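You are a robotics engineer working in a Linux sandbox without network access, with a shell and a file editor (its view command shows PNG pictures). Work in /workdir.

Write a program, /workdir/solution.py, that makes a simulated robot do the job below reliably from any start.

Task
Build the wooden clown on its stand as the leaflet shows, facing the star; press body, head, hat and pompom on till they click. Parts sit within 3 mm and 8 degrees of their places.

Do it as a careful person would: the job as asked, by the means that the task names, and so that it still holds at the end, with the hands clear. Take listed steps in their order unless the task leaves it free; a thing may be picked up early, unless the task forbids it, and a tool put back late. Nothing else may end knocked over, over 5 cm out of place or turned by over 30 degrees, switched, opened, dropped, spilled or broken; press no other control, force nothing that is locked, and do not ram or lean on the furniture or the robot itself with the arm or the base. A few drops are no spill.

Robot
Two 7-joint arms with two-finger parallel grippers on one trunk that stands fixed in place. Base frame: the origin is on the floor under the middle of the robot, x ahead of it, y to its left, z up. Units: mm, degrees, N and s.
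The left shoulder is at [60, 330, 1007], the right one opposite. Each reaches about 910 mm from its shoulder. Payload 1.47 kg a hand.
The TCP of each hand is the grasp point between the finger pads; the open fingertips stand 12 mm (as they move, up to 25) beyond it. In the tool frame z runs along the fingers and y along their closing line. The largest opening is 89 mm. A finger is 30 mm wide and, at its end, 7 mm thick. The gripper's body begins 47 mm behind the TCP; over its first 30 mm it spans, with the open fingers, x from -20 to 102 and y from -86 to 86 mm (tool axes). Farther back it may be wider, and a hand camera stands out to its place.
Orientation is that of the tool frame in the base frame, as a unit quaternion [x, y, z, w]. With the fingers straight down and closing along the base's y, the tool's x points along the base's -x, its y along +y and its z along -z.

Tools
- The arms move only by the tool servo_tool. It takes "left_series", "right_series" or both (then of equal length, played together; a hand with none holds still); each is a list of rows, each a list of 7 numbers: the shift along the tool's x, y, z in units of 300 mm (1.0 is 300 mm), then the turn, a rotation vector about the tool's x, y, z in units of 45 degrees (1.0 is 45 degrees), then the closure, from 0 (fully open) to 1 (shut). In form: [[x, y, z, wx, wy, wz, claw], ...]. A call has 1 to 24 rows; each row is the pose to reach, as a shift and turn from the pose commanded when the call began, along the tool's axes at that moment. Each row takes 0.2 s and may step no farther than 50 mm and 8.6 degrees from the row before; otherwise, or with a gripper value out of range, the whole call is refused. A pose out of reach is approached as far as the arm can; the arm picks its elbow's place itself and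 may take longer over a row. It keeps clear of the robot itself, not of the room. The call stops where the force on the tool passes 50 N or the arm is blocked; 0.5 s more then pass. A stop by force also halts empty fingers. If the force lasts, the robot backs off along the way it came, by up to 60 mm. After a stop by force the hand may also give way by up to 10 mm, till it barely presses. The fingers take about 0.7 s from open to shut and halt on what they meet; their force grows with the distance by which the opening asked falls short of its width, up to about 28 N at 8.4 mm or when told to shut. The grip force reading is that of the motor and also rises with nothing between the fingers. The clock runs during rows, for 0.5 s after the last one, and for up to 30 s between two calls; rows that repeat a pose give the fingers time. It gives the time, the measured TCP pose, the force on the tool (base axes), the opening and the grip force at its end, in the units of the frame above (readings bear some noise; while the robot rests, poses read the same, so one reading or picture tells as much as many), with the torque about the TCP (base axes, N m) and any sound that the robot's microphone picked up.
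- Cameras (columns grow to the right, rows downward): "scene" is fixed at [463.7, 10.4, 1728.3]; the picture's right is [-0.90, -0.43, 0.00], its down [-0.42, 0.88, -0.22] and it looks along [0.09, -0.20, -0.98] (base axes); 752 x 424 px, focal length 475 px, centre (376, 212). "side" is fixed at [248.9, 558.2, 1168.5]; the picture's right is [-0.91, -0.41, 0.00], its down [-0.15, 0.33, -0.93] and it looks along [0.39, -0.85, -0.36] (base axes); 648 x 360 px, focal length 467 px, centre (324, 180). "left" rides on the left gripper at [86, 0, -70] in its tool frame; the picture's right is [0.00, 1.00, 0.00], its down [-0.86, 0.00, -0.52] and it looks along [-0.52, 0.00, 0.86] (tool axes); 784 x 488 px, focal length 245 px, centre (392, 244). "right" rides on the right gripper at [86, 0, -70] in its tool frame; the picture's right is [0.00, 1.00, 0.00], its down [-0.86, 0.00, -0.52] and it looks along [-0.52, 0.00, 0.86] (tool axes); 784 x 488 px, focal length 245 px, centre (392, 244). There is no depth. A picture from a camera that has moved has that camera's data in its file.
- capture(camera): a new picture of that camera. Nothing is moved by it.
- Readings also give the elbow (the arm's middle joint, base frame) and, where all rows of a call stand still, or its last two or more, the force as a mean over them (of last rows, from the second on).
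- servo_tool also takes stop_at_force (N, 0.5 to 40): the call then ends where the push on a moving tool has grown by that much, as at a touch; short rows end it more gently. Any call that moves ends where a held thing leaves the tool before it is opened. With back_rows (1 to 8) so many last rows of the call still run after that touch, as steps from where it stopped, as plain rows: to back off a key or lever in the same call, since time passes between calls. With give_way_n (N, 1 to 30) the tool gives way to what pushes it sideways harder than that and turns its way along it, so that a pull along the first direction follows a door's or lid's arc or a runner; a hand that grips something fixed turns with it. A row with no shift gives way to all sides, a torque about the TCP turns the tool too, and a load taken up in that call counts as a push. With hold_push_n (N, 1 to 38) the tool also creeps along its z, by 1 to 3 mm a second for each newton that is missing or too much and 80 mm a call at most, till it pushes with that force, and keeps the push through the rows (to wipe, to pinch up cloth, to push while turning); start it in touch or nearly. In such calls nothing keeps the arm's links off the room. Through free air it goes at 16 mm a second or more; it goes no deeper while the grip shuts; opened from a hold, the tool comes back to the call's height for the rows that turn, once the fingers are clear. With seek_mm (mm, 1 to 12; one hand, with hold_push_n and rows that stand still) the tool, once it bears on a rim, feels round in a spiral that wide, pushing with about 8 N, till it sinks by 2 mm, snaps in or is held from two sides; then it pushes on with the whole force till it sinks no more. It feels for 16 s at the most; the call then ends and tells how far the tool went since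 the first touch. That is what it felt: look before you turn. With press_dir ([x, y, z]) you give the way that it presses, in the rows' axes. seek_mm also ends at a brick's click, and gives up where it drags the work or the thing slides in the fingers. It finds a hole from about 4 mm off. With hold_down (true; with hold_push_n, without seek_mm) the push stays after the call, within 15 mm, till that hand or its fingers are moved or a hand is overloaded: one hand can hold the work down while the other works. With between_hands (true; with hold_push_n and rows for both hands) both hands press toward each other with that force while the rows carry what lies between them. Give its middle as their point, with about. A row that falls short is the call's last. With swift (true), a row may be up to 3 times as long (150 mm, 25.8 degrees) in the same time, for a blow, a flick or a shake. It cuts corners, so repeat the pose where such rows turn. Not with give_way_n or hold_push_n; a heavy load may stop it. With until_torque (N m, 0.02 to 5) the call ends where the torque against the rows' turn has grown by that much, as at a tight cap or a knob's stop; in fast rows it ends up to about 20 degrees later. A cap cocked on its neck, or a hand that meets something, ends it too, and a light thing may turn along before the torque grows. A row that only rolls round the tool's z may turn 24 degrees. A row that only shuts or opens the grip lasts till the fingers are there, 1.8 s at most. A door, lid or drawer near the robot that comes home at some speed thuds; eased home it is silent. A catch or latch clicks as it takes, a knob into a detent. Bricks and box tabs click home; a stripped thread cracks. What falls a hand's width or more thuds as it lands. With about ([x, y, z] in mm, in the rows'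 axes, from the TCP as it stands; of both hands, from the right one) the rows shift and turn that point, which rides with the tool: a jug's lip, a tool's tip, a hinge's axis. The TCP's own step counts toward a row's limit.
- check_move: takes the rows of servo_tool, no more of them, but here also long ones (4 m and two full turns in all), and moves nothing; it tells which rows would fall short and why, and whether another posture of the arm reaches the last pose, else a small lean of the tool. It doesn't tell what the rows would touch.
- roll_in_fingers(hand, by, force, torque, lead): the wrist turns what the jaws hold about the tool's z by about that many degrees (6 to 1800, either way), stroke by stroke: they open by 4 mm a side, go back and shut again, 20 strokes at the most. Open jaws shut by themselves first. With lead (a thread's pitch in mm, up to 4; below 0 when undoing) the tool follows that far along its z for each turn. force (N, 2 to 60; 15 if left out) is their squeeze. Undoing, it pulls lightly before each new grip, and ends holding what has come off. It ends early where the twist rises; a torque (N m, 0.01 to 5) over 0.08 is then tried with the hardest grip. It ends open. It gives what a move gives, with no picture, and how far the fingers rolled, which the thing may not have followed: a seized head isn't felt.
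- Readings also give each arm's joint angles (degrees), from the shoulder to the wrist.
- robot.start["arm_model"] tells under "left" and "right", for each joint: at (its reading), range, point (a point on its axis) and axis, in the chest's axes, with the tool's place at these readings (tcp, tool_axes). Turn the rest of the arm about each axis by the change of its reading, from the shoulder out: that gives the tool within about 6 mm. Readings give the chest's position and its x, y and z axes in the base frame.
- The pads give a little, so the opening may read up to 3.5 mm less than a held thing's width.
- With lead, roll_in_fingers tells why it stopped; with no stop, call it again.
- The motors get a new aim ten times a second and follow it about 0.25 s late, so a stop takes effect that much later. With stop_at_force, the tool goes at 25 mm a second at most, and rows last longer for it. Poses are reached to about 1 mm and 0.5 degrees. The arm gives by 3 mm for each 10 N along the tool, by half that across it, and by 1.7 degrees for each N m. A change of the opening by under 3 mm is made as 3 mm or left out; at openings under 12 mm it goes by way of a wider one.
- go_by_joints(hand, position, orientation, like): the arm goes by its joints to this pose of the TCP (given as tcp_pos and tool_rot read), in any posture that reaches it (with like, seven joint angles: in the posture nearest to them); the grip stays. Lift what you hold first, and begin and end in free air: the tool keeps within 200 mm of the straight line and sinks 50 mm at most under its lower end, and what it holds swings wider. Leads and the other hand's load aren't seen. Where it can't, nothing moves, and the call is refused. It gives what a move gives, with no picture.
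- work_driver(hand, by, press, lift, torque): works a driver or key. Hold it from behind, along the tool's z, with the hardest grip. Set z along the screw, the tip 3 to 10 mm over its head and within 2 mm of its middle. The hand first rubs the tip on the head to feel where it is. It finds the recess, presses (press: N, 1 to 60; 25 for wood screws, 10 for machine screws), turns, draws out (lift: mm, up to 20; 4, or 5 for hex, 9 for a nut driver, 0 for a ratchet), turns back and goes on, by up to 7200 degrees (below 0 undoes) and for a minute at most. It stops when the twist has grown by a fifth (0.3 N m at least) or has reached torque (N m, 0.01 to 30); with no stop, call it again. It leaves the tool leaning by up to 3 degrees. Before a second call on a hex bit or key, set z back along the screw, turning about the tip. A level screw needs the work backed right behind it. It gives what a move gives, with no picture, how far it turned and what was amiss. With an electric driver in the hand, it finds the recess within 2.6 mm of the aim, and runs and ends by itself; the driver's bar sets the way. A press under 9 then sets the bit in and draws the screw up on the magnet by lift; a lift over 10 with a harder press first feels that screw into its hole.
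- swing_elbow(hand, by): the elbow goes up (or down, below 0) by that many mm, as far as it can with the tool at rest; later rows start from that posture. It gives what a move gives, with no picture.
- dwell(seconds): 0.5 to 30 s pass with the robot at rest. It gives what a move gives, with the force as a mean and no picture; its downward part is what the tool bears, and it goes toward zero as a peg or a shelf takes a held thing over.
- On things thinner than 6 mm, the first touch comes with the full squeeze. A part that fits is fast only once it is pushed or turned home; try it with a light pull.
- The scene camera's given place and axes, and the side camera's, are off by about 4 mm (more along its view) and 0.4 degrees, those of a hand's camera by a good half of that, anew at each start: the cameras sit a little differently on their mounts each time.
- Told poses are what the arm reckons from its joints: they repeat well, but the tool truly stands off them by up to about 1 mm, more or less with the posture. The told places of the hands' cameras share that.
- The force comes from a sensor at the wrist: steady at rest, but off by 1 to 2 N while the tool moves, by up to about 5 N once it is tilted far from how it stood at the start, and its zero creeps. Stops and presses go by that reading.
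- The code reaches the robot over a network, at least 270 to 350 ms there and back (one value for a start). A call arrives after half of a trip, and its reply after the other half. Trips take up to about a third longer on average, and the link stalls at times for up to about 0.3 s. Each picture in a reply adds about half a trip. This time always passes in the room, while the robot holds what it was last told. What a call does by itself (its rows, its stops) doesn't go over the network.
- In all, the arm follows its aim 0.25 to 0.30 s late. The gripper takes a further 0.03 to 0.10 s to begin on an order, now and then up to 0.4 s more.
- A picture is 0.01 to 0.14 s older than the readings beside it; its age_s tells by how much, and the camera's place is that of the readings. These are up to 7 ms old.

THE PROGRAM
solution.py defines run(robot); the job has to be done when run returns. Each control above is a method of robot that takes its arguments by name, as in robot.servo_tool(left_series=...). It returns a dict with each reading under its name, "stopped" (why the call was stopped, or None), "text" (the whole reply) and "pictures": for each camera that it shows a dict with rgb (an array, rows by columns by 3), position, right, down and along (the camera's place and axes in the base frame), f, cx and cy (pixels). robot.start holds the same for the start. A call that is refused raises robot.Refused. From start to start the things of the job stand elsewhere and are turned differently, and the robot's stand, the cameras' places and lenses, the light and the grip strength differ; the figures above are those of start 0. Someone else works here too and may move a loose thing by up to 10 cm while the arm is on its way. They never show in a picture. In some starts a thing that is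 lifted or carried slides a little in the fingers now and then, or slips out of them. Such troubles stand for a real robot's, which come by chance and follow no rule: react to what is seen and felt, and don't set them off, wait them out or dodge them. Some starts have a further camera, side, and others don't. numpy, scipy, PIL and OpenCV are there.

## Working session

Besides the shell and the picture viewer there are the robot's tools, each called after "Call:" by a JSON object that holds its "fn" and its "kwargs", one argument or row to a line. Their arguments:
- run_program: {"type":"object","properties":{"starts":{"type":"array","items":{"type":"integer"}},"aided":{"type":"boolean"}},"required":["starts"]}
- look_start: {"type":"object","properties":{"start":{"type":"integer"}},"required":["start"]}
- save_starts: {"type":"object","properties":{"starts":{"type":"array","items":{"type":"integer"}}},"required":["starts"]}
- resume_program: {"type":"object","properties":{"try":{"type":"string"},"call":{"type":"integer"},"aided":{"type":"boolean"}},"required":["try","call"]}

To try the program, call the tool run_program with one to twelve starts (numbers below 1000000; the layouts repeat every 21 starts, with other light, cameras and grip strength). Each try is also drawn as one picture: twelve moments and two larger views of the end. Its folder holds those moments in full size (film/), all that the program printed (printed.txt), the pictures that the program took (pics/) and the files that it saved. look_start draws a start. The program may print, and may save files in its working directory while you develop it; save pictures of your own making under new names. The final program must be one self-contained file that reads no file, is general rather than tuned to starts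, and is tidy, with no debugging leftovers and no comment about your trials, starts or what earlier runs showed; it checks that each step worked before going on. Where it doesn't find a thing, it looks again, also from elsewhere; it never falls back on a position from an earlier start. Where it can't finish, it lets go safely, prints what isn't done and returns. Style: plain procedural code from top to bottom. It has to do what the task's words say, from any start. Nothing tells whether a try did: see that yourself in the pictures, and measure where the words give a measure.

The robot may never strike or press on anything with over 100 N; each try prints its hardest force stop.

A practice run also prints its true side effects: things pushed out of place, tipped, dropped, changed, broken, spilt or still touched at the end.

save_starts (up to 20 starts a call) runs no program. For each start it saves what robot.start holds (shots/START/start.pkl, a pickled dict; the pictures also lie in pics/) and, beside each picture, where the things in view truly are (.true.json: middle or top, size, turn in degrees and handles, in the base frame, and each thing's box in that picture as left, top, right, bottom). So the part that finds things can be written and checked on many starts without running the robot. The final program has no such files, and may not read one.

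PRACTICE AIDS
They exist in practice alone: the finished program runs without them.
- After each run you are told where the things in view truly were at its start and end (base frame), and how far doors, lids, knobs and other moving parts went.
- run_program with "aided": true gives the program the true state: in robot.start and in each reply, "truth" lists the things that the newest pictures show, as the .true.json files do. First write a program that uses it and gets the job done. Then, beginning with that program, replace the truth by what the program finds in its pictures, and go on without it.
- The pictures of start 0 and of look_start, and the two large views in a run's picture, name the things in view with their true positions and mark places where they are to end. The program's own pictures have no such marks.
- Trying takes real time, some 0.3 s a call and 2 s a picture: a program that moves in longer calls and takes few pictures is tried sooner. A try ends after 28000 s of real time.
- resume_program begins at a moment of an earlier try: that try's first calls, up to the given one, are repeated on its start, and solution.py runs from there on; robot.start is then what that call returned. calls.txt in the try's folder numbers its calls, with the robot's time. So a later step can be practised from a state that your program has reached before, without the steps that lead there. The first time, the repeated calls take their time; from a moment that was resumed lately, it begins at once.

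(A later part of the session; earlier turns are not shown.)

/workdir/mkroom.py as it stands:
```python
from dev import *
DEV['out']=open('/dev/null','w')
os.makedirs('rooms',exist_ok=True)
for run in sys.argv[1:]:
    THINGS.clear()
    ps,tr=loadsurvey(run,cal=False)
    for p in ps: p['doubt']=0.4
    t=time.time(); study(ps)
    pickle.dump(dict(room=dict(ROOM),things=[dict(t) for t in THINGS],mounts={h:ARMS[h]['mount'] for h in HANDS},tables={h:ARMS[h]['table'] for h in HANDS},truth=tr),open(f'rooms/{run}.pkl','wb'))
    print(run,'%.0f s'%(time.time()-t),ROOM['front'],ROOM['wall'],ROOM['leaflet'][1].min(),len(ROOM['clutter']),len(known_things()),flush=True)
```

View /tmp/a.png

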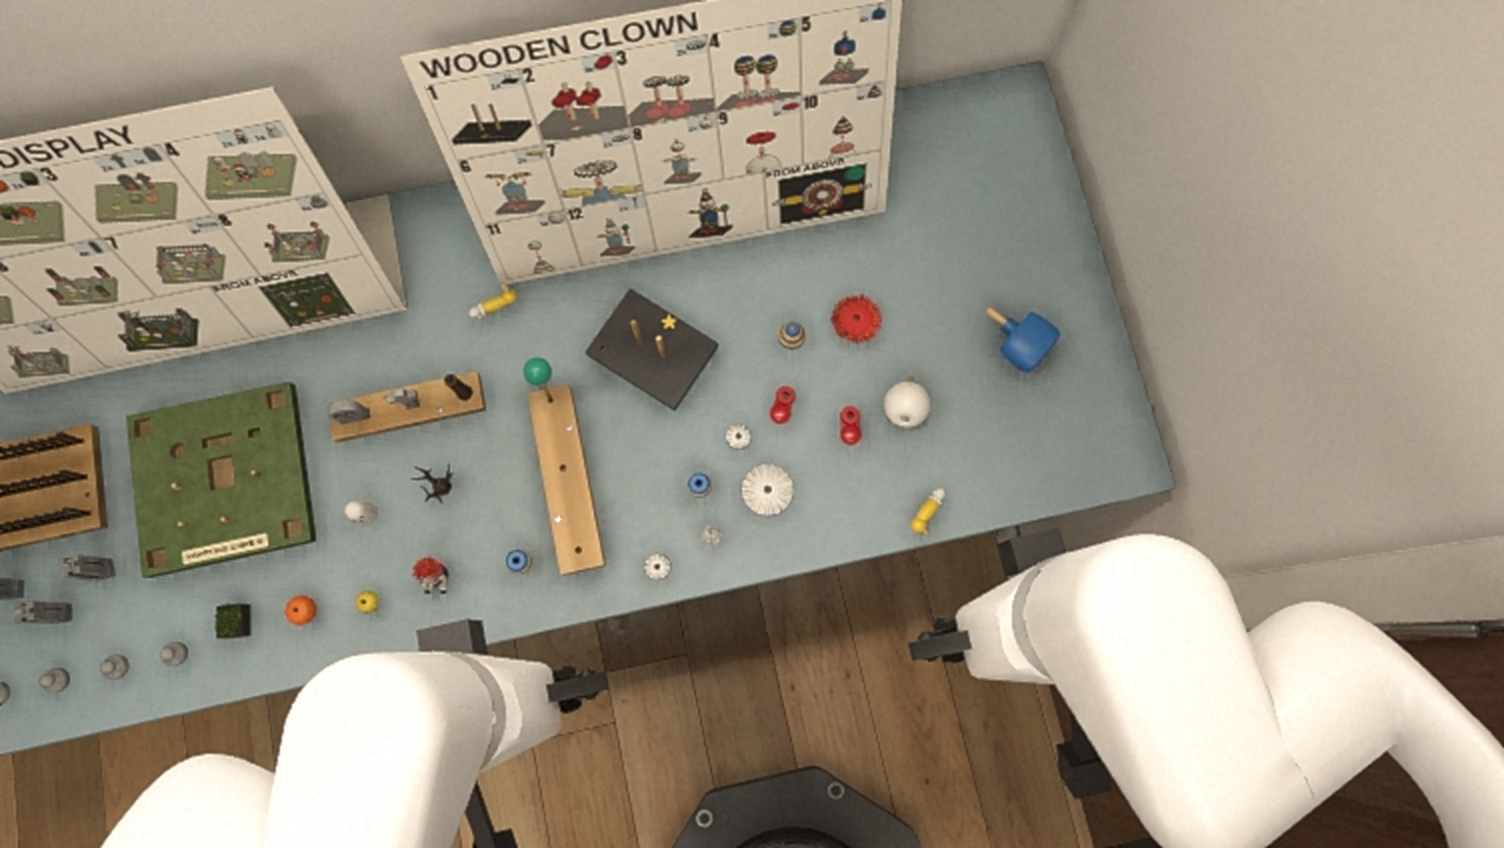

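Call:
{"fn": "run_program", "kwargs": {
  "starts": [10,11,14,15,16,17,18,19,20,5],
  "aided": true
}}

```text
start 10: the program ran to its end; ended at 2985 s after 1652 calls; force stops 0; side effects: none; picture: runs/017_start10/film.png
truly, at the start (base frame, mm): doll stand middle [698.0, -131.0, 777.0], turned -89.0 degrees; clown shoe middle [577.0, -15.0, 747.0], turned -2.0 degrees; ankle frill middle [563.0, -169.0, 744.0], turned 151.0 degrees; striped leg bead middle [522.0, -66.0, 752.0], turned -155.0 degrees; clown arm middle [715.0, 70.0, 750.0], turned 127.0 degrees; clown shoe middle [544.0, -218.0, 747.0], turned -102.0 degrees; ankle frill middle [597.0, -88.0, 744.0], turned -163.0 degrees; striped leg bead middle [806.0, -165.0, 752.0], turned -71.0 degrees; clown arm middle [646.0, 143.0, 757.0], turned -36.0 degrees; neck ruff middle [725.0, -369.0, 744.0], turned -32.0 degrees; yarn hair ring middle [742.0, -237.0, 744.0], turned 69.0 degrees; wooden balloon middle [725.0, 117.0, 801.0], turned -90.0 degrees; clown body middle [819.0, -14.0, 759.0], turned 102.0 degrees; clown head middle [531.0, -317.0, 756.0], turned 96.0 degrees; clown hat middle [643.0, -262.0, 756.0], turned -94.0 degrees; pompom middle [646.0, 197.0, 748.0], turned -110.0 degrees
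truly, at the end (base frame, mm): doll stand middle [700.0, -130.0, 777.0], turned -88.0 degrees; clown shoe middle [691.0, -146.0, 760.0], turned -91.0 degrees; ankle frill middle [701.0, -145.0, 771.0], turned -107.0 degrees; striped leg bead middle [700.0, -115.0, 787.0], turned 36.0 degrees; clown arm middle [698.0, -168.0, 840.0], turned -101.0 degrees; clown shoe middle [690.0, -116.0, 760.0], turned -89.0 degrees; ankle frill middle [700.0, -115.0, 771.0], turned -167.0 degrees; striped leg bead middle [701.0, -146.0, 787.0], turned -46.0 degrees; clown arm middle [705.0, -93.0, 839.0], turned 75.0 degrees; neck ruff middle [700.0, -130.0, 857.0], turned 104.0 degrees; yarn hair ring middle [701.0, -133.0, 905.0], turned 80.0 degrees; wooden balloon middle [725.0, 117.0, 801.0], turned -88.0 degrees; clown body middle [700.0, -130.0, 837.0], turned -88.0 degrees; clown head middle [698.0, -132.0, 891.0], turned -88.0 degrees; clown hat middle [703.0, -134.0, 926.0], turned 5.0 degrees; pompom middle [704.0, -135.0, 943.0], turned -100.0 degrees
the right hand got no hold of the shoe
the arm has slid in the fingers
the arm has slid in the fingers
the arm slipped out of the right hand
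the arm has slid in the fingers
the arm has slid in the fingers
the arm has slid in the fingers
the arm has slid in the fingers
the hair is not seen in the right hand
the hair has slid in the fingers
the hair has slid in the fingers
the pompom slipped out of the right hand
the pompom has slid in the fingers
the pompom slipped out of the right hand
the pompom is nowhere to be seen
the pompom is nowhere to be seen
the pompom is nowhere to be seen
not done: the balloon is not mounted
not done: the pompom is not mounted
the clown is not finished

start 11: the program ran to its end; ended at 1839 s after 1052 calls; force stops 0; side effects: none; picture: runs/017_start11/film.png
truly, at the start (base frame, mm): doll stand middle [700.0, -45.0, 777.0], turned -90.0 degrees; clown shoe middle [763.0, -186.0, 747.0], turned 120.0 degrees; ankle frill middle [664.0, -151.0, 744.0], turned -113.0 degrees; striped leg bead middle [590.0, 185.0, 752.0], turned -82.0 degrees; clown arm middle [754.0, -59.0, 747.0], turned -122.0 degrees; clown shoe middle [586.0, -151.0, 747.0], turned -167.0 degrees; ankle frill middle [535.0, 23.0, 744.0], turned 159.0 degrees; striped leg bead middle [597.0, -4.0, 752.0], turned 143.0 degrees; clown arm middle [585.0, -51.0, 752.0], turned 134.0 degrees; neck ruff middle [554.0, -269.0, 744.0], turned 174.0 degrees; yarn hair ring middle [683.0, -335.0, 744.0], turned -179.0 degrees; wooden balloon middle [725.0, 117.0, 801.0], turned -90.0 degrees; clown body middle [782.0, 8.0, 759.0], turned -7.0 degrees; clown head middle [782.0, -335.0, 756.0], turned -26.0 degrees; clown hat middle [693.0, -225.0, 756.0], turned -114.0 degrees; pompom middle [763.0, -232.0, 748.0], turned 107.0 degrees
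truly, at the end (base frame, mm): doll stand middle [698.0, -45.0, 777.0], turned -90.0 degrees; clown shoe middle [688.0, -60.0, 760.0], turned -90.0 degrees; ankle frill middle [698.0, -30.0, 771.0], turned -172.0 degrees; striped leg bead middle [698.0, -59.0, 787.0], turned -175.0 degrees; clown arm middle [697.0, -7.0, 840.0], turned 90.0 degrees; clown shoe middle [687.0, -30.0, 760.0], turned -90.0 degrees; ankle frill middle [699.0, -59.0, 771.0], turned 145.0 degrees; striped leg bead middle [697.0, -29.0, 787.0], turned 38.0 degrees; clown arm middle [698.0, -82.0, 840.0], turned -88.0 degrees; neck ruff middle [698.0, -45.0, 857.0], turned -12.0 degrees; yarn hair ring middle [700.0, -45.0, 905.0], turned -88.0 degrees; wooden balloon middle [730.0, -89.0, 800.0], turned 15.0 degrees; clown body middle [698.0, -45.0, 837.0], turned -89.0 degrees; clown head middle [696.0, -45.0, 891.0], turned -88.0 degrees; clown hat middle [700.0, -45.0, 926.0], turned 28.0 degrees; pompom middle [700.0, -46.0, 943.0], turned 142.0 degrees
the arm is not where it was
the head has slid in the fingers
the clown is built

start 14: the program ran to its end; ended at 1850 s after 993 calls; force stops 0; side effects: none; picture: runs/017_start14/film.png
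truly, at the start (base frame, mm): doll stand middle [683.0, -47.0, 777.0], turned -1.0 degrees; clown shoe middle [800.0, -13.0, 747.0], turned 53.0 degrees; ankle frill middle [566.0, 57.0, 744.0], turned 85.0 degrees; striped leg bead middle [542.0, 210.0, 752.0], turned -62.0 degrees; clown arm middle [582.0, 113.0, 757.0], turned 100.0 degrees; clown shoe middle [520.0, 74.0, 747.0], turned -171.0 degrees; ankle frill middle [562.0, -62.0, 744.0], turned -31.0 degrees; striped leg bead middle [569.0, 3.0, 752.0], turned 166.0 degrees; clown arm middle [663.0, 160.0, 752.0], turned -10.0 degrees; neck ruff middle [750.0, -272.0, 744.0], turned 125.0 degrees; yarn hair ring middle [733.0, -183.0, 744.0], turned 23.0 degrees; wooden balloon middle [725.0, 117.0, 801.0], turned -90.0 degrees; clown body middle [615.0, -153.0, 759.0], turned 114.0 degrees; clown head middle [812.0, 101.0, 756.0], turned 47.0 degrees; clown hat middle [692.0, -346.0, 756.0], turned 130.0 degrees; pompom middle [826.0, -118.0, 748.0], turned 77.0 degrees
truly, at the end (base frame, mm): doll stand middle [682.0, -48.0, 777.0], turned -2.0 degrees; clown shoe middle [696.0, -58.0, 760.0], turned -2.0 degrees; ankle frill middle [697.0, -48.0, 771.0], turned 130.0 degrees; striped leg bead middle [697.0, -49.0, 787.0], turned -146.0 degrees; clown arm middle [719.0, -49.0, 840.0], turned -3.0 degrees; clown shoe middle [667.0, -58.0, 760.0], turned -2.0 degrees; ankle frill middle [667.0, -47.0, 771.0], turned -19.0 degrees; striped leg bead middle [666.0, -48.0, 787.0], turned 111.0 degrees; clown arm middle [644.0, -48.0, 840.0], turned -178.0 degrees; neck ruff middle [682.0, -48.0, 857.0], turned 128.0 degrees; yarn hair ring middle [683.0, -48.0, 905.0], turned 124.0 degrees; wooden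 balloon middle [577.0, -209.0, 748.0], turned 76.0 degrees; clown body middle [682.0, -48.0, 837.0], turned -2.0 degrees; clown head middle [682.0, -51.0, 891.0], turned -1.0 degrees; clown hat middle [683.0, -48.0, 926.0], turned -94.0 degrees; pompom middle [683.0, -48.0, 943.0], turned 33.0 degrees
the shoe is not where it was
the arm missed its peg
the balloon missed its peg
no hand gets at the balloon
no hand gets at the balloon
no hand gets at the balloon
no hand gets at the balloon
no hand gets at the balloon
no hand gets at the balloon
no hand gets at the balloon
no hand gets at the balloon
no hand gets at the balloon
no hand gets at the balloon
no hand gets at the balloon
no hand gets at the balloon
no hand gets at the balloon
no hand gets at the balloon
no hand gets at the balloon
no hand gets at the balloon
no hand gets at the balloon
no hand gets at the balloon
no hand gets at the balloon
no hand gets at the balloon
no hand gets at the balloon
no hand gets at the balloon
no hand gets at the balloon
no hand gets at the balloon
not done: the balloon is not mounted
the clown is not finished

start 15: the program ran to its end; ended at 2141 s after 1201 calls; force stops 0; side effects: none; picture: runs/017_start15/film.png
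truly, at the start (base frame, mm): doll stand middle [677.0, -88.0, 777.0], turned 83.0 degrees; clown shoe middle [634.0, 41.0, 747.0], turned 145.0 degrees; ankle frill middle [530.0, -19.0, 744.0], turned -177.0 degrees; striped leg bead middle [587.0, -159.0, 752.0], turned -102.0 degrees; clown arm middle [651.0, 171.0, 752.0], turned -83.0 degrees; clown shoe middle [651.0, -345.0, 747.0], turned -179.0 degrees; ankle frill middle [557.0, 195.0, 744.0], turned -168.0 degrees; striped leg bead middle [508.0, 53.0, 752.0], turned -98.0 degrees; clown arm middle [849.0, 10.0, 747.0], turned 72.0 degrees; neck ruff middle [764.0, -244.0, 744.0], turned 33.0 degrees; yarn hair ring middle [808.0, -164.0, 744.0], turned 0.0 degrees; wooden balloon middle [725.0, 117.0, 801.0], turned -90.0 degrees; clown body middle [811.0, -344.0, 759.0], turned -93.0 degrees; clown head middle [664.0, -209.0, 756.0], turned 107.0 degrees; clown hat middle [564.0, -273.0, 756.0], turned 72.0 degrees; pompom middle [729.0, 66.0, 748.0], turned 66.0 degrees
truly, at the end (base frame, mm): doll stand middle [674.0, -93.0, 777.0], turned 85.0 degrees; clown shoe middle [683.0, -109.0, 760.0], turned 86.0 degrees; ankle frill middle [673.0, -107.0, 771.0], turned 135.0 degrees; striped leg bead middle [675.0, -78.0, 787.0], turned -113.0 degrees; clown arm middle [672.0, -130.0, 840.0], turned -93.0 degrees; clown shoe middle [686.0, -79.0, 760.0], turned 85.0 degrees; ankle frill middle [676.0, -77.0, 771.0], turned -116.0 degrees; striped leg bead middle [673.0, -108.0, 787.0], turned 15.0 degrees; clown arm middle [679.0, -55.0, 840.0], turned 82.0 degrees; neck ruff middle [674.0, -93.0, 857.0], turned -37.0 degrees; yarn hair ring middle [675.0, -92.0, 905.0], turned -58.0 degrees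; wooden balloon middle [649.0, -52.0, 800.0], turned -176.0 degrees; clown body middle [674.0, -93.0, 837.0], turned 85.0 degrees; clown head middle [677.0, -93.0, 891.0], turned 86.0 degrees; clown hat middle [675.0, -93.0, 926.0], turned 71.0 degrees; pompom middle [675.0, -93.0, 943.0], turned 116.0 degrees
the right hand got no hold of the shoe
the left hand got no hold of the arm
the left hand got no hold of the arm
the arm missed its peg
the balloon is not where it was
the clown is built

start 16: the program ran to its end; ended at 1749 s after 894 calls; force stops 0; side effects: none; picture: runs/017_start16/film.png
truly, at the start (base frame, mm): doll stand middle [697.0, -9.0, 777.0], turned -94.0 degrees; clown shoe middle [540.0, 28.0, 747.0], turned -29.0 degrees; ankle frill middle [810.0, 207.0, 744.0], turned -77.0 degrees; striped leg bead middle [551.0, -54.0, 752.0], turned -32.0 degrees; clown arm middle [746.0, -33.0, 751.0], turned -92.0 degrees; clown shoe middle [734.0, -120.0, 747.0], turned -157.0 degrees; ankle frill middle [645.0, -347.0, 744.0], turned 74.0 degrees; striped leg bead middle [563.0, 206.0, 752.0], turned -29.0 degrees; clown arm middle [800.0, -183.0, 748.0], turned -21.0 degrees; neck ruff middle [767.0, -210.0, 744.0], turned 103.0 degrees; yarn hair ring middle [644.0, -246.0, 744.0], turned -81.0 degrees; wooden balloon middle [725.0, 117.0, 801.0], turned -90.0 degrees; clown body middle [758.0, -343.0, 759.0], turned -49.0 degrees; clown head middle [639.0, -107.0, 756.0], turned 50.0 degrees; clown hat middle [540.0, -123.0, 756.0], turned 13.0 degrees; pompom middle [574.0, -305.0, 748.0], turned 149.0 degrees
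truly, at the end (base frame, mm): doll stand middle [695.0, -9.0, 777.0], turned -95.0 degrees; clown shoe middle [686.0, 7.0, 760.0], turned -94.0 degrees; ankle frill middle [696.0, 6.0, 771.0], turned -9.0 degrees; striped leg bead middle [696.0, 6.0, 787.0], turned 143.0 degrees; clown arm middle [744.0, -1.0, 752.0], turned -101.0 degrees; clown shoe middle [683.0, -23.0, 760.0], turned -94.0 degrees; ankle frill middle [694.0, -23.0, 771.0], turned 141.0 degrees; striped leg bead middle [693.0, -24.0, 787.0], turned 22.0 degrees; clown arm middle [699.0, 29.0, 840.0], turned 84.0 degrees; neck ruff middle [767.0, -210.0, 744.0], turned 103.0 degrees; yarn hair ring middle [644.0, -246.0, 744.0], turned -81.0 degrees; wooden balloon middle [661.0, 130.0, 799.0], turned 136.0 degrees; clown body middle [695.0, -9.0, 837.0], turned -95.0 degrees; clown head middle [639.0, -107.0, 756.0], turned 50.0 degrees; clown hat middle [540.0, -123.0, 756.0], turned 13.0 degrees; pompom middle [574.0, -305.0, 748.0], turned 149.0 degrees
no hand gets at the arm
no hand gets at the arm
no hand gets at the arm
no hand gets at the arm
no hand gets at the arm
no hand gets at the arm
the balloon missed its peg
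no hand gets at the arm
no hand gets at the arm
no hand gets at the arm
no hand gets at the arm
no hand gets at the arm
no hand gets at the arm
no hand gets at the arm
no hand gets at the arm
no hand gets at the arm
no hand gets at the arm
no hand gets at the arm
no hand gets at the arm
no hand gets at the arm
no hand gets at the arm
no hand gets at the arm
no hand gets at the arm
no hand gets at the arm
no hand gets at the arm
no hand gets at the arm
no hand gets at the arm
not done: the balloon is not mounted
not done: the head is not mounted
not done: the ruff is not mounted
not done: the hair is not mounted
not done: the hat is not mounted
not done: the arm is not mounted
not done: the pompom is not mounted
the clown is not finished

start 17: the program ran to its end; ended at 2291 s after 1240 calls; force stops 0; side effects: none; picture: runs/017_start17/film.png
truly, at the start (base frame, mm): doll stand middle [700.0, -45.0, 777.0], turned -90.0 degrees; clown shoe middle [610.0, -250.0, 747.0], turned -44.0 degrees; ankle frill middle [803.0, -79.0, 744.0], turned -38.0 degrees; striped leg bead middle [570.0, 214.0, 752.0], turned 0.0 degrees; clown arm middle [780.0, 76.0, 745.0], turned -27.0 degrees; clown shoe middle [648.0, -194.0, 747.0], turned -111.0 degrees; ankle frill middle [587.0, -82.0, 744.0], turned -11.0 degrees; striped leg bead middle [792.0, 4.0, 752.0], turned 10.0 degrees; clown arm middle [544.0, 4.0, 752.0], turned -138.0 degrees; neck ruff middle [533.0, -169.0, 744.0], turned -109.0 degrees; yarn hair ring middle [748.0, -162.0, 744.0], turned 138.0 degrees; wooden balloon middle [725.0, 117.0, 801.0], turned -90.0 degrees; clown body middle [589.0, -341.0, 759.0], turned 6.0 degrees; clown head middle [686.0, -332.0, 756.0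], turned -136.0 degrees; clown hat middle [517.0, -243.0, 756.0], turned -70.0 degrees; pompom middle [727.0, 55.0, 748.0], turned -21.0 degrees
truly, at the end (base frame, mm): doll stand middle [704.0, -45.0, 777.0], turned -95.0 degrees; clown shoe middle [695.0, -29.0, 760.0], turned -95.0 degrees; ankle frill middle [702.0, -60.0, 771.0], turned -115.0 degrees; striped leg bead middle [702.0, -60.0, 787.0], turned 8.0 degrees; clown arm middle [701.0, -82.0, 840.0], turned -96.0 degrees; clown shoe middle [693.0, -59.0, 760.0], turned -94.0 degrees; ankle frill middle [705.0, -30.0, 771.0], turned 13.0 degrees; striped leg bead middle [705.0, -30.0, 787.0], turned 27.0 degrees; clown arm middle [708.0, -7.0, 840.0], turned 82.0 degrees; neck ruff middle [704.0, -45.0, 857.0], turned 39.0 degrees; yarn hair ring middle [703.0, -45.0, 905.0], turned 72.0 degrees; wooden balloon middle [728.0, -93.0, 800.0], turned 11.0 degrees; clown body middle [704.0, -45.0, 837.0], turned -95.0 degrees; clown head middle [701.0, -44.0, 891.0], turned -95.0 degrees; clown hat middle [704.0, -44.0, 926.0], turned 44.0 degrees; pompom middle [704.0, -44.0, 943.0], turned 9.0 degrees
the shoe slipped out of the right hand
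the stand is not where it was
the frill missed its peg
the bead slipped out of the right hand
the arm missed its peg
the left hand got no hold of the arm
the left hand got no hold of the arm
the balloon has slid in the fingers
the clown is built

start 18: the program ran to its end; ended at 2299 s after 1306 calls; force stops 0; side effects: none; picture: runs/017_start18/film.png
truly, at the start (base frame, mm): doll stand middle [672.0, -6.0, 777.0], turned -96.0 degrees; clown shoe middle [704.0, -259.0, 747.0], turned 84.0 degrees; ankle frill middle [529.0, -69.0, 744.0], turned 40.0 degrees; striped leg bead middle [582.0, -52.0, 752.0], turned 17.0 degrees; clown arm middle [648.0, 221.0, 745.0], turned 169.0 degrees; clown shoe middle [793.0, 151.0, 747.0], turned 73.0 degrees; ankle frill middle [757.0, -61.0, 744.0], turned 99.0 degrees; striped leg bead middle [665.0, -117.0, 752.0], turned -91.0 degrees; clown arm middle [759.0, -4.0, 745.0], turned -18.0 degrees; neck ruff middle [570.0, -140.0, 744.0], turned 11.0 degrees; yarn hair ring middle [760.0, -144.0, 744.0], turned -125.0 degrees; wooden balloon middle [725.0, 117.0, 801.0], turned -90.0 degrees; clown body middle [607.0, -223.0, 759.0], turned 94.0 degrees; clown head middle [674.0, -381.0, 756.0], turned -157.0 degrees; clown hat middle [615.0, -332.0, 756.0], turned 68.0 degrees; pompom middle [540.0, 13.0, 748.0], turned -135.0 degrees
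truly, at the end (base frame, mm): doll stand middle [670.0, -5.0, 777.0], turned -95.0 degrees; clown shoe middle [659.0, -19.0, 760.0], turned -94.0 degrees; ankle frill middle [669.0, -21.0, 771.0], turned -57.0 degrees; striped leg bead middle [669.0, -20.0, 787.0], turned -162.0 degrees; clown arm middle [673.0, 32.0, 840.0], turned 87.0 degrees; clown shoe middle [662.0, 11.0, 760.0], turned -96.0 degrees; ankle frill middle [672.0, 10.0, 771.0], turned 155.0 degrees; striped leg bead middle [672.0, 9.0, 787.0], turned -17.0 degrees; clown arm middle [666.0, -43.0, 840.0], turned -95.0 degrees; neck ruff middle [670.0, -5.0, 857.0], turned -43.0 degrees; yarn hair ring middle [671.0, -6.0, 905.0], turned -133.0 degrees; wooden balloon middle [698.0, -51.0, 800.0], turned 54.0 degrees; clown body middle [670.0, -5.0, 837.0], turned -95.0 degrees; clown head middle [668.0, -5.0, 891.0], turned -95.0 degrees; clown hat middle [671.0, -5.0, 926.0], turned -95.0 degrees; pompom middle [672.0, -5.0, 943.0], turned 167.0 degrees
the shoe slipped out of the left hand
the arm has slid in the fingers
the arm has slid in the fingers
the arm has slid in the fingers
the arm has slid in the fingers
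the arm has slid in the fingers
the arm has slid in the fingers
the arm has slid in the fingers
the balloon is stuck
the balloon missed its peg
the clown is built

start 19: the program ran to its end; ended at 2105 s after 1193 calls; force stops 0; side effects: none; picture: runs/017_start19/film.png
truly, at the start (base frame, mm): doll stand middle [756.0, 7.0, 777.0], turned 45.0 degrees; clown shoe middle [667.0, -113.0, 747.0], turned -119.0 degrees; ankle frill middle [645.0, -61.0, 744.0], turned -110.0 degrees; striped leg bead middle [603.0, -11.0, 752.0], turned -124.0 degrees; clown arm middle [844.0, 162.0, 751.0], turned 102.0 degrees; clown shoe middle [631.0, -176.0, 747.0], turned -101.0 degrees; ankle frill middle [532.0, 47.0, 744.0], turned -51.0 degrees; striped leg bead middle [567.0, 181.0, 752.0], turned 113.0 degrees; clown arm middle [524.0, -235.0, 745.0], turned -51.0 degrees; neck ruff middle [585.0, -78.0, 744.0], turned 92.0 degrees; yarn hair ring middle [742.0, -211.0, 744.0], turned -34.0 degrees; wooden balloon middle [725.0, 117.0, 801.0], turned -90.0 degrees; clown body middle [688.0, -367.0, 759.0], turned 127.0 degrees; clown head middle [644.0, -238.0, 756.0], turned 52.0 degrees; clown hat middle [740.0, -140.0, 756.0], turned 129.0 degrees; pompom middle [551.0, -13.0, 748.0], turned -109.0 degrees
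truly, at the end (base frame, mm): doll stand middle [757.0, 5.0, 777.0], turned 45.0 degrees; clown shoe middle [753.0, -12.0, 760.0], turned 43.0 degrees; ankle frill middle [747.0, -5.0, 771.0], turned 12.0 degrees; striped leg bead middle [746.0, -5.0, 787.0], turned -91.0 degrees; clown arm middle [783.0, 32.0, 840.0], turned 45.0 degrees; clown shoe middle [775.0, 8.0, 760.0], turned 45.0 degrees; ankle frill middle [768.0, 16.0, 771.0], turned 37.0 degrees; striped leg bead middle [767.0, 16.0, 787.0], turned 126.0 degrees; clown arm middle [730.0, -21.0, 840.0], turned -136.0 degrees; neck ruff middle [757.0, 5.0, 857.0], turned 54.0 degrees; yarn hair ring middle [757.0, 5.0, 905.0], turned -32.0 degrees; wooden balloon middle [767.0, 49.0, 800.0], turned -120.0 degrees; clown body middle [757.0, 5.0, 837.0], turned 45.0 degrees; clown head middle [759.0, 3.0, 891.0], turned 46.0 degrees; clown hat middle [756.0, 5.0, 926.0], turned -164.0 degrees; pompom middle [756.0, 5.0, 944.0], turned -141.0 degrees
the head is nowhere to be seen
the clown is built

start 20: the program ran to its end; ended at 1708 s after 1011 calls; force stops 0; side effects: none; picture: runs/017_start20/film.png
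truly, at the start (base frame, mm): doll stand middle [703.0, -6.0, 777.0], turned -180.0 degrees; clown shoe middle [692.0, -290.0, 747.0], turned 58.0 degrees; ankle frill middle [613.0, -188.0, 744.0], turned 169.0 degrees; striped leg bead middle [682.0, 182.0, 752.0], turned 55.0 degrees; clown arm middle [605.0, 187.0, 745.0], turned 75.0 degrees; clown shoe middle [646.0, -366.0, 747.0], turned -6.0 degrees; ankle frill middle [678.0, -100.0, 744.0], turned 98.0 degrees; striped leg bead middle [804.0, 134.0, 752.0], turned -25.0 degrees; clown arm middle [790.0, 33.0, 750.0], turned -28.0 degrees; neck ruff middle [558.0, 28.0, 744.0], turned 19.0 degrees; yarn hair ring middle [740.0, -118.0, 744.0], turned -171.0 degrees; wooden balloon middle [725.0, 117.0, 801.0], turned -90.0 degrees; clown body middle [580.0, -67.0, 759.0], turned -147.0 degrees; clown head middle [762.0, -182.0, 756.0], turned 32.0 degrees; clown hat middle [583.0, -279.0, 756.0], turned 169.0 degrees; pompom middle [663.0, -164.0, 748.0], turned 103.0 degrees
truly, at the end (base frame, mm): doll stand middle [701.0, -3.0, 777.0], turned 180.0 degrees; clown shoe middle [686.0, 7.0, 760.0], turned -180.0 degrees; ankle frill middle [715.0, -3.0, 771.0], turned 169.0 degrees; striped leg bead middle [686.0, -3.0, 787.0], turned 18.0 degrees; clown arm middle [738.0, -3.0, 840.0], turned 2.0 degrees; clown shoe middle [715.0, 6.0, 760.0], turned -180.0 degrees; ankle frill middle [686.0, -3.0, 771.0], turned -8.0 degrees; striped leg bead middle [715.0, -4.0, 787.0], turned 65.0 degrees; clown arm middle [663.0, -3.0, 840.0], turned -180.0 degrees; neck ruff middle [701.0, -3.0, 857.0], turned -74.0 degrees; yarn hair ring middle [699.0, -2.0, 905.0], turned 173.0 degrees; wooden balloon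 middle [656.0, -36.0, 800.0], turned -15.0 degrees; clown body middle [701.0, -3.0, 837.0], turned 180.0 degrees; clown head middle [700.0, 0.0, 891.0], turned -178.0 degrees; clown hat middle [699.0, -1.0, 926.0], turned -110.0 degrees; pompom middle [698.0, -1.0, 943.0], turned 139.0 degrees
the arm has slid in the fingers
the arm missed its peg
the clown is built

start 5: the program ran to its end; ended at 1639 s after 952 calls; force stops 0; side effects: none; picture: runs/017_start5/film.png
truly, at the start (base frame, mm): doll stand middle [669.0, -18.0, 777.0], turned -80.0 degrees; clown shoe middle [545.0, -324.0, 747.0], turned 89.0 degrees; ankle frill middle [781.0, -59.0, 744.0], turned -60.0 degrees; striped leg bead middle [673.0, 180.0, 752.0], turned -120.0 degrees; clown arm middle [569.0, 57.0, 750.0], turned 125.0 degrees; clown shoe middle [797.0, -199.0, 747.0], turned 175.0 degrees; ankle frill middle [743.0, -185.0, 744.0], turned 81.0 degrees; striped leg bead middle [576.0, 176.0, 752.0], turned 77.0 degrees; clown arm middle [774.0, 105.0, 745.0], turned 171.0 degrees; neck ruff middle [613.0, -143.0, 744.0], turned 21.0 degrees; yarn hair ring middle [566.0, -216.0, 744.0], turned -176.0 degrees; wooden balloon middle [725.0, 117.0, 801.0], turned -90.0 degrees; clown body middle [643.0, -296.0, 759.0], turned -94.0 degrees; clown head middle [750.0, -292.0, 756.0], turned -152.0 degrees; clown hat middle [765.0, -110.0, 756.0], turned -74.0 degrees; pompom middle [588.0, 53.0, 748.0], turned 108.0 degrees
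truly, at the end (base frame, mm): doll stand middle [669.0, -16.0, 777.0], turned -80.0 degrees; clown shoe middle [657.0, -3.0, 760.0], turned -80.0 degrees; ankle frill middle [672.0, -31.0, 771.0], turned -67.0 degrees; striped leg bead middle [667.0, -1.0, 787.0], turned 126.0 degrees; clown arm middle [664.0, 22.0, 840.0], turned 96.0 degrees; clown shoe middle [662.0, -33.0, 760.0], turned -79.0 degrees; ankle frill middle [666.0, -1.0, 771.0], turned 38.0 degrees; striped leg bead middle [671.0, -31.0, 787.0], turned 67.0 degrees; clown arm middle [676.0, -53.0, 840.0], turned -78.0 degrees; neck ruff middle [669.0, -16.0, 857.0], turned 74.0 degrees; yarn hair ring middle [669.0, -17.0, 905.0], turned -78.0 degrees; wooden balloon middle [704.0, -56.0, 800.0], turned 7.0 degrees; clown body middle [669.0, -16.0, 837.0], turned -81.0 degrees; clown head middle [666.0, -16.0, 891.0], turned -80.0 degrees; clown hat middle [669.0, -16.0, 926.0], turned -46.0 degrees; pompom middle [669.0, -16.0, 943.0], turned 109.0 degrees
the clown is built
```

```bash
cd /workdir && (./py mkroom.py 017_start14 017_start15 017_start16 > /tmp/r1.txt 2>&1 & ./py mkroom.py 017_start17 017_start18 017_start19 > /tmp/r2.txt 2>&1; wait); cat /tmp/r1.txt /tmp/r2.txt; ./lg 017_start10 0 2250 | cut -c1-160
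```

```text
017_start14 26 s 490.0 -490.0 856.0 4390 17
017_start15 28 s 490.0 -490.0 856.0 4793 17
017_start16 27 s 490.0 -488.0 850.0 4398 16
017_start17 26 s 490.0 -488.0 856.0 4426 17
017_start18 27 s 490.0 -488.0 854.0 4293 17
017_start19 26 s 490.0 -488.0 856.0 4715 17
[2272|399] == pompom set down right tilt 62 
[2285|399] SETBACK the pompom has slid in the fingers
[2285|414] == pompom set down right tilt 68 
[2337|418] == pompom pick right tilt 7 
[2355|418] == pompom mount right tilt 105 
[2400|422] HEARD snap
[2400|422] SETBACK the pompom slipped out of the right hand
[2423|424] SEAT pompom side 4.1 height 0.4 tilt 0.2 spin 0.0 is off its peg TRUE [ 5.1 3.8 203. ] tilt 4 yaw -12
[2450|429] found again pompom [730.8 -87.3 766.1] score 1.38 <err [ 27.9 48. -176.3] tilt 64/4 yaw 0>
[2612|444] SETBACK the pompom is nowhere to be seen
[2762|458] SETBACK the pompom is nowhere to be seen
[2792|462] found again pompom [682.5 12.9 748.4] score 1.42 <err [ -20.8 147. -195. ] tilt 110/4 yaw 0>
[2978|477] SETBACK the pompom is nowhere to be seen
```

```bash
cd /workdir && ./lg 017_start14 1 1560 1860 | cut -c1-200 | uniq | head -60
```

```text
[1580|229] hold pompom 3 support 0.92 of 80 score 1.04 shift [ 0.1 -0.4 0.6] turn [-0.2 0.7 -0.2] <err [-0.5 -0.4 -0.7] tilt 1/0 yaw 0> 
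[1580|229] fitted pompom 0.92/83 <err [-0.5 -0.2 -0.8] tilt 1/0 yaw 0> stand 0.74/60 <err [-0.5 -0.6 -0.4] tilt 0/0 yaw 0> hat 0.87/391 <err [ 0.1 -0.7 -0.3] tilt 1/0 yaw 0> 
[1580|229] line up: shift [ 0.1 0.2 -8.6] swing 1.4
[1584|229] hold pompom 2 support 0.71 of 52 score 0.87 shift [0.1 0.1 0.5] turn [ 0.3 -0.6 0.4] <err [-0.1 -0.8 -0.3] tilt 1/2 yaw 0> 
[1584|230] fitted pompom 0.74/52 <err [-0. -0.8 -0.4] tilt 1/2 yaw 0> stand 0.81/26 <err [-0.6 -1.2 -0.4] tilt 0/0 yaw 0> hat 0.71/144 <err [ 0.1 -0.6 -0.4] tilt 1/0 yaw 0> 
[1584|230] line up: shift [-0.1 1.5 0.6] swing 1.0
[1593|230] hold pompom 2 support 0.72 of 44 score 0.96 shift [-0.2 0.2 -1. ] turn [-0.2 -0.2 -0.2] <err [-0.9 -0.1 0.4] tilt 0/1 yaw 0> 
[1593|230] fitted pompom 0.69/43 <err [-1. -0.1 0.4] tilt 0/1 yaw 0> stand 0.81/25 <err [-0.7 -1.2 -0.4] tilt 0/0 yaw 0> hat 0.70/147 <err [-0.1 -0.9 -0.3] tilt 1/1 yaw 0> 
[1593|230] descended pompom side 1.1 height 0.9 of 0 tilt 0.3 spin 0.0 hand [-0.3 -0.5 0.4] F [0.2 0.6 3.3]
[1597|230] HEARD snap
[1597|230] pressed F [-0.2 -0.3 2.9] moved [ 1.1 0.7 -1.2] asked [ 0. -0.1 -4.4] CLICK
[1602|230] fitted pompom 0.62/63 <err [-0.4 -1.4 0.1] tilt 0/1 yaw 0> stand 0.69/25 <err [-0.8 -1.2 -0.4] tilt 0/0 yaw 0> hat 0.75/187 <err [-0.7 -1.2 -0.4] tilt 1/1 yaw 0> 
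[1602|230] hanging support 0.59 against 0.62 <err [-1. -1.7 1.7] tilt 12/1 yaw 0>
[1602|230] SEAT pompom side 0.2 height -0.3 tilt 0.1 spin 0.0 None TRUE [ 1. 0. 203.] size [17.0, 17.0, 16.0] tilt 1 yaw 35
[1602|241] plan balloon left total 0.8 first 0.6 grips 227 78
[1602|241] == balloon pick left tilt 40 width 4.9
[1621|241] route left by [0, np.int32(104), np.int32(1)] of 185 tries 9
[1628|241] still there? balloon support 0.95 of 90 moved [0.4 0.7 0.2] [-0.4 -0.3 -0.6] <err [ 0.7 -0.4 -0.6] tilt 4/5 yaw 0>
[1634|241] gripped balloon opening 4.8 of 4.9
[1638|241] hold balloon 1 support 0.94 of 90 score 1.37 shift [ 1.2 -0. -1.4] turn [-0.3 0.2 -0.2] <err [ 0.2 -0.4 0.9] tilt 1/1 yaw 0> 
[1638|241] == balloon mount left tilt 45 width 4.9
[1638|242] route left by [0, np.int32(4), np.int32(1)] of 178 tries 8
[1644|242] still there? stand support 0.74 of 22 moved [ 0.8 1.3 -0. ] [-0. -0. -0.1] <err [-0. 0.2 -0.4] tilt 0/0 yaw 0>
[1644|242] route right by [0, np.int32(23), np.int32(1)] of 44 tries 0
[1652|243] route right by [0, np.int32(20), np.int32(23), np.int32(1)] of 41 tries 11
[1663|244] hold balloon 3 support 0.89 of 275 score 1.53 shift [ 0.9 0.2 -1.5] turn [-0.3 -0.5 -0.2] <err [0.2 0.2 0.8] tilt 1/1 yaw 0> 
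[1663|244] fitted balloon 0.89/275 <err [0.1 0.2 0.7] tilt 1/1 yaw 0> stand 0.92/227 <err [-0.5 0.2 -0.2] tilt 0/0 yaw 0> 
[1663|244] line up: shift [ 0.4 -0.5 -11.2] swing 0.8
[1667|244] hold balloon 2 support 0.88 of 197 score 1.36 shift [ 0.4 0. -0.2] turn [-0.2 0.6 -0.3] <err [-0.1 -0.4 1.1] tilt 1/1 yaw 0> 
[1667|244] fitted balloon 0.88/197 <err [-0.1 -0.5 1.2] tilt 1/1 yaw 0> stand 0.85/141 <err [-0.8 0. -0.2] tilt 0/0 yaw -0> 
[1667|244] line up: shift [ 0.2 -0.7 -0.1] swing 1.3
[1675|245] hold balloon 2 support 0.88 of 204 score 1.34 shift [-0.1 -0.1 -0. ] turn [ 0. -0.3 0.1] <err [-0.5 -0.5 1.1] tilt 1/1 yaw 0> 
[1675|245] fitted balloon 0.88/204 <err [-0.6 -0.8 1. ] tilt 0/1 yaw 0> stand 0.86/139 <err [-0.8 0. -0.2] tilt 0/0 yaw 0> 
[1675|245] descended balloon side 0.7 height 12.4 of 0 tilt 0.4 spin 0.0 hand [ 0.2 0.7 12.5] F [0.2 0.6 1.1]
[1678|245] SETBACK the balloon missed its peg
[1678|246] route right by [0, np.int32(21), np.int32(27), np.int32(1)] of 37 tries 20
[1689|247] route right by [0, np.int32(2), np.int32(29), np.int32(1)] of 43 tries 14
[1701|248] route right by [0, np.int32(5), np.int32(1)] of 50 tries 6
[1708|249] fitted head 0.68/199 <err [-0.8 -0.2 -0.8] tilt 0/1 yaw -1> stand 0.92/218 <err [-1.2 -0.3 -0.3] tilt 0/0 yaw 0> body 0.71/273 <err [-0.8 -0.8 -1.7] tilt 1/0 yaw -0> 
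[1708|249] spin head by -168 votes 0.66 against -0.29
[1708|249] hanging support 0.67 against 0.68 <err [-0.9 -0.1 -1. ] tilt 0/1 yaw -1>
[1708|249] SEAT head side 0.7 height 0.2 tilt 0.3 spin -0.2 None TRUE [ 0.1 -3. 151. ] size [46.0, 52.0, 60.0] tilt 1 yaw 1
[1708|249] fitted shoe 0.94/203 <err [-1.1 -0.5 1. ] tilt 1/0 yaw -1> stand 0.92/220 <err [-1.2 -0.3 -0.3] tilt 0/0 yaw 0> 
[1708|249] SEAT shoe side 0.9 height -0.3 tilt 0.6 spin -0.8 None TRUE [-14.6 -10.5 20. ] size [23.0, 41.0, 13.0] tilt 0 yaw 0
[1708|249] fitted shoe 0.96/134 <err [-0.4 -0.5 0.9] tilt 2/0 yaw 0> stand 0.92/220 <err [-1.1 -0.4 -0.3] tilt 0/0 yaw 0> 
[1708|249] SEAT shoe side 0.6 height -0.0 tilt 1.8 spin 0.1 None TRUE [14.3 -9.5 20. ] size [23.0, 41.0, 13.0] tilt 0 yaw 0
[1708|250] fitted arm 0.82/430 <err [-1.6 -0.3 0.8] tilt 5/6 yaw 0> stand 0.93/219 <err [-1.1 -0.4 -0.3] tilt 0/0 yaw 0> body 0.73/277 <err [-0.7 -0.8 -1.9] tilt 1/0 yaw -0> 
[1708|250] SEAT arm side 0.8 height 2.3 tilt 4.9 spin 4.2 sits askew TRUE [-38. -1.3 100. ] size [52.0, 16.0, 25.0] tilt 6 yaw -176
[1708|250] fitted arm 0.68/166 <err [ 0.4 -0.8 0.9] tilt 4/6 yaw -2> stand 0.91/220 <err [-1.1 -0.3 -0.4] tilt 0/0 yaw 0> body 0.74/275 <err [-0.6 -1. -1.7] tilt 1/0 yaw -0> 
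[1708|251] hanging support 0.19 against 0.68 <err [-30. 14.3 4.7] tilt 15/6 yaw 132>
[1708|251] SEAT arm side 1.6 height 2.3 tilt 4.2 spin -3.4 None TRUE [ 37. 0.3 100. ] size [52.0, 16.0, 25.0] tilt 6 yaw -1
[1708|251] fitted pompom 0.16/120 <err [-0.6 -0.6 -0.8] tilt 0/1 yaw 0> stand 0.91/220 <err [-1.1 -0.4 -0.4] tilt 0/0 yaw 0> hat 0.84/329 <err [-1. -0.6 -0.5] tilt 1/1 yaw 0> 
[1708|251] hanging support 0.22 against 0.16 <err [ 1.1 -0.7 5.8] tilt 11/1 yaw 0>
[1708|251] SEAT pompom side 0.2 height -1.0 tilt 0.1 spin 0.0 is off its peg TRUE [ 1. 0. 203.] size [17.0, 17.0, 16.0] tilt 1 yaw 35
[1708|251] route right by [0, np.int32(76), np.int32(1)] of 138 tries 3
[1719|252] route left by [0, np.int32(44), np.int32(66), np.int32(128), np.int32(1)] of 182 tries 41
[1737|253] route left by [0, np.int32(157), np.int32(197), np.int32(1)] of 201 tries 13
[1749|254] route right by [0, np.int32(2), np.int32(1)] of 38 tries 0
[1767|256] route right by [0, np.int32(34), np.int32(1)] of 43 tries 3
[1775|256] inspected balloon score 1.74 <err [-1. -0.4 0.4] tilt 83/84 yaw 0>
```

```bash
cd /workdir && ./lg 017_start10 0 0 2290 | cut -c1-140 | sed -n '18,200p' | grep -v "== .* pick"
```

```text
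[547|84] == bead mount right tilt 15 
[593|88] SEAT bead side 0.7 height -0.0 tilt 0.2 spin 0.0 None TRUE [-14. 1.2 47. ] tilt 0 yaw 125
[632|100] == body pass right tilt 30 
[671|104] == body mount right tilt 30 
[728|109] HEARD snap
[728|109] pressed F [-1.8 -1.1 17.6] moved [-0.7 0.6 -1.7] asked [ -3. -0.7 -15.4] CLICK
[733|109] SEAT body side 0.2 height -0.2 tilt 0.4 spin -0.3 None TRUE [ 0. 0. 97.] tilt 0 yaw 0
[793|119] SETBACK the arm has slid in the fingers
[793|122] == arm pass right tilt 34 
[826|126] == arm mount right tilt 34 
[859|130] SETBACK the arm has slid in the fingers
[859|130] == arm mount right tilt 32 
[900|135] SETBACK the arm slipped out of the right hand
[930|138] SEAT arm side 2.7 height 1.2 tilt 1.8 spin 9.1 is off its peg TRUE [-175.8 73.1 12. ] tilt 162 yaw -130
[946|141] found again arm [769. 42.7 745. ] score 1.67 <err [-1.9 -2.5 -3.6] tilt 165/162 yaw 2>
[1002|148] == arm mount left tilt 19 
[1053|154] SEAT arm side 0.6 height -1.1 tilt 2.0 spin -1.7 None TRUE [-37. 1.3 100. ] tilt 5 yaw 178
[1110|160] == arm pass left tilt 40 
[1129|164] SETBACK the arm has slid in the fingers
[1129|165] == arm pass left tilt 32 
[1164|169] SETBACK the arm has slid in the fingers
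[1164|171] == arm pass right tilt 150 
[1206|175] == arm pass left tilt 44 
[1238|179] == arm mount left tilt 44 
[1273|183] SETBACK the arm has slid in the fingers
[1273|185] == arm pass right tilt 90 
[1307|190] SETBACK the arm has slid in the fingers
[1307|190] == arm mount left tilt 41 
[1364|196] SEAT arm side 0.9 height -0.1 tilt 2.4 spin -0.6 None TRUE [ 37. 0.7 100. ] tilt 5 yaw 0
[1391|199] == ruff mount right tilt 30 
[1432|203] SEAT ruff side 0.5 height -0.0 tilt 1.3 spin 0.0 None TRUE [ 0. 1. 117.] tilt 0 yaw -167
[1505|225] == head pass right tilt 30 
[1544|230] == head mount right tilt 30 
[1612|238] HEARD snap
[1612|238] pressed F [2. 0.6 6.5] moved [-0.3 -0.3 -5.5] asked [ -1.8 -0.8 -13.2] CLICK
[1617|238] SEAT head side 1.8 height -0.8 tilt 0.7 spin 0.6 None TRUE [ -0.1 -2. 151. ] tilt 1 yaw 0
[1644|240] == hair mount right tilt 30 
[1690|244] SETBACK the hair is not seen in the right hand
[1723|251] found again hair [ 559.5 -188.1 761.8] score 1.42 <err [-2.5 -2.1 -0.2] tilt 91/90 yaw 0>
[1744|255] SETBACK the hair has slid in the fingers
[1744|256] == hair mount right tilt 98 
[1769|259] SETBACK the hair has slid in the fingers
[1769|259] == hair mount right tilt 95 
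[1817|263] SEAT hair side 1.4 height -1.3 tilt 0.7 spin 0.0 None TRUE [ 0. 1. 165.] tilt 1 yaw 168
[1843|264] == hat mount right tilt 15 
[1881|269] HEARD snap
[1881|269] pressed F [-0.9 -0.4 4.6] moved [-1.3 -0.6 -1.2] asked [-0.1 -0.1 -4.4] CLICK
[1885|269] SEAT hat side 0.3 height 0.7 tilt 0.0 spin 0.0 None TRUE [ 0. 0. 186.] tilt 0 yaw 93
[1942|274] == pompom mount right tilt 45 
[1961|276] HEARD thud
[1964|276] SETBACK the pompom slipped out of the right hand
[1982|278] SEAT pompom side 1.3 height 1.1 tilt 0.1 spin 0.0 is off its peg TRUE [-212.8 -48.6 8. ] tilt 180 yaw -52
[2109|292] found again pompom [643.1 81.5 746.6] score 1.60 <err [ 0.1 -0.5 -0.2] tilt 0/180 yaw 0>
[2132|348] == pompom shove left tilt 24 width None
[2200|352] found again pompom [619.5 88.9 746.7] score 1.41 <err [-0.5 -0.2 -0.1] tilt 0/147 yaw 0>
[2272|399] == pompom set down right tilt 62 
[2285|399] SETBACK the pompom has slid in the fingers
[2285|414] == pompom set down right tilt 68 
```

```bash
cd /workdir && ./lg 017_start10 2 2385 2424 | cut -c1-220 | grep -v -E "picture|route|watch|rival"
```

```text
[2386|422] glide right [ 681.3 -114.3 957.9] err [-0.3 0. -0.1] F [ 0.4 -0.2 -0.4] w 16.9 
[2389|422] glide right [ 681.7 -114.6 949.1] err [ 0.1 -0.3 2.1] F [0. 0.6 2.8] w 16.9 
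[2390|422] glide right [ 681.8 -114.7 949.3] err [-0. 0.1 -1.5] F [0.4 0.7 1. ] w 16.9 
[2391|422] glide right [ 681.9 -114.7 949.1] err [ 0.3 -0.4 2.1] F [0.3 0.4 3.1] w 16.9 
[2392|422] glide right [ 682. -114.6 949.2] err [-0.2 0.4 -1.6] F [0.2 0.5 2.2] w 16.9 
[2392|422] hold pompom 2 support 0.61 of 68 score 1.13 shift [ 0.4 -0. -0.5] turn [ 0. 0.1 -0. ] <err [-0.9 0. -0. ] tilt 0/4 yaw 0> 
[2392|422] fitted pompom 0.59/68 <err [-0.8 -0. -0.2] tilt 0/4 yaw 0> stand 0.00/0 <err [-1.1 -1.3 -1.2] tilt 0/0 yaw -0> hat 0.90/183 <err [-0.3 -0.8 -0.2] tilt 0/1 yaw 0> spread [0.6 0.6 0.6 1.2 1.2 1.2]
[2392|422] descended pompom side 1.0 height 1.3 of 0 tilt 0.0 spin 0.0 hand [0.8 0. 2.1] F [0.2 0.5 2.2]
[2395|422] glide right [ 682.4 -114.6 949. ] err [ 0. -0.3 2.1] F [-0.1 0.6 5. ] w 16.9 
[2396|422] glide right [ 682.2 -115.1 948. ] err [-0.1 -0.5 1.2] F [0.7 0.1 6.2] w 16.9 
[2398|422] glide right [ 682.7 -114.9 947.7] err [0.4 0.3 1.9] F [0.1 0.1 8.4] w 16.9 
[2399|422] glide right [ 683.5 -115.2 947.7] err [ 0.8 -0.2 2.2] F [ 0.2 0.4 10.7] w 16.9 
[2400|422] HEARD snap
[2400|422] glide right [ 681.1 -112.6 940.3] err [-2.4 2.6 -5.2] F [-1.1 1.8 2.5] w 0.0 
[2400|422] SETBACK the pompom slipped out of the right hand
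[2403|423] hop left [ 610.6 193.6 1116.5] q [ 18. -5. -3. 110. -7. 46. 62.] dq [ 4. -0. -3. 0. -0. -0. 0.] None
[2406|423] hop left [ 420. 380. 1080.] q [ -9. -39. -1. 139. 3. 60. -11.] dq [ 0. -0. -0. 0. -0. -0. 0.] None
[2409|423] glide right [ 682.1 -115.9 961.7] err [ 0.5 -1.4 -25. ] F [ 0.3 -0.2 -0.2] w 0.0 stopped in row 3 (right hand): the held thing left the tool; the commanded pose is now the
[2413|423] hop right [ 635.5 -132.3 1002.5] q [ 60. 38. -21. 104. -94. 90. 141.] dq [-0. -0. 0. 0. -0. 0. -0.] None
[2415|423] hop right [ 647.2 -173.5 924.1] q [ 45. 29. -11. 120. -111. 74. 107.] dq [-1. 0. 1. -0. -0. 0. -0.] None
[2419|424] hop right [ 653. -343.9 951.3] q [ 26. 14. -15. 116. -74. 47. 135.] dq [-3. -0. 3. 0. -1. 1. 0.] None
[2422|424] hop right [ 748.1 -144.4 981. ] q [ 10. 31. 2. 81. 19. 45. 149.] dq [ 1. 0. -1. -0. 0. 0. 0.] None
[2423|424] fitted pompom 0.19/163 <err [-4.2 4.1 1.4] tilt 0/4 yaw 0> stand 0.77/26 <err [-1.9 -2.9 -1.2] tilt 0/0 yaw -0> hat 0.51/483 <err [-2. -0.7 0.3] tilt 1/4 yaw 0> spread [0.5 0.4 0.4 2. 2. 7.8]
[2423|424] hanging support 0.41 against 0.19 <err [-1.6 -3.1 -1.4] tilt 15/4 yaw 0>
[2423|424] SEAT pompom side 4.1 height 0.4 tilt 0.2 spin 0.0 is off its peg TRUE [ 5.1 3.8 203. ] size [17.0, 17.0, 16.0] tilt 4 yaw -12
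```

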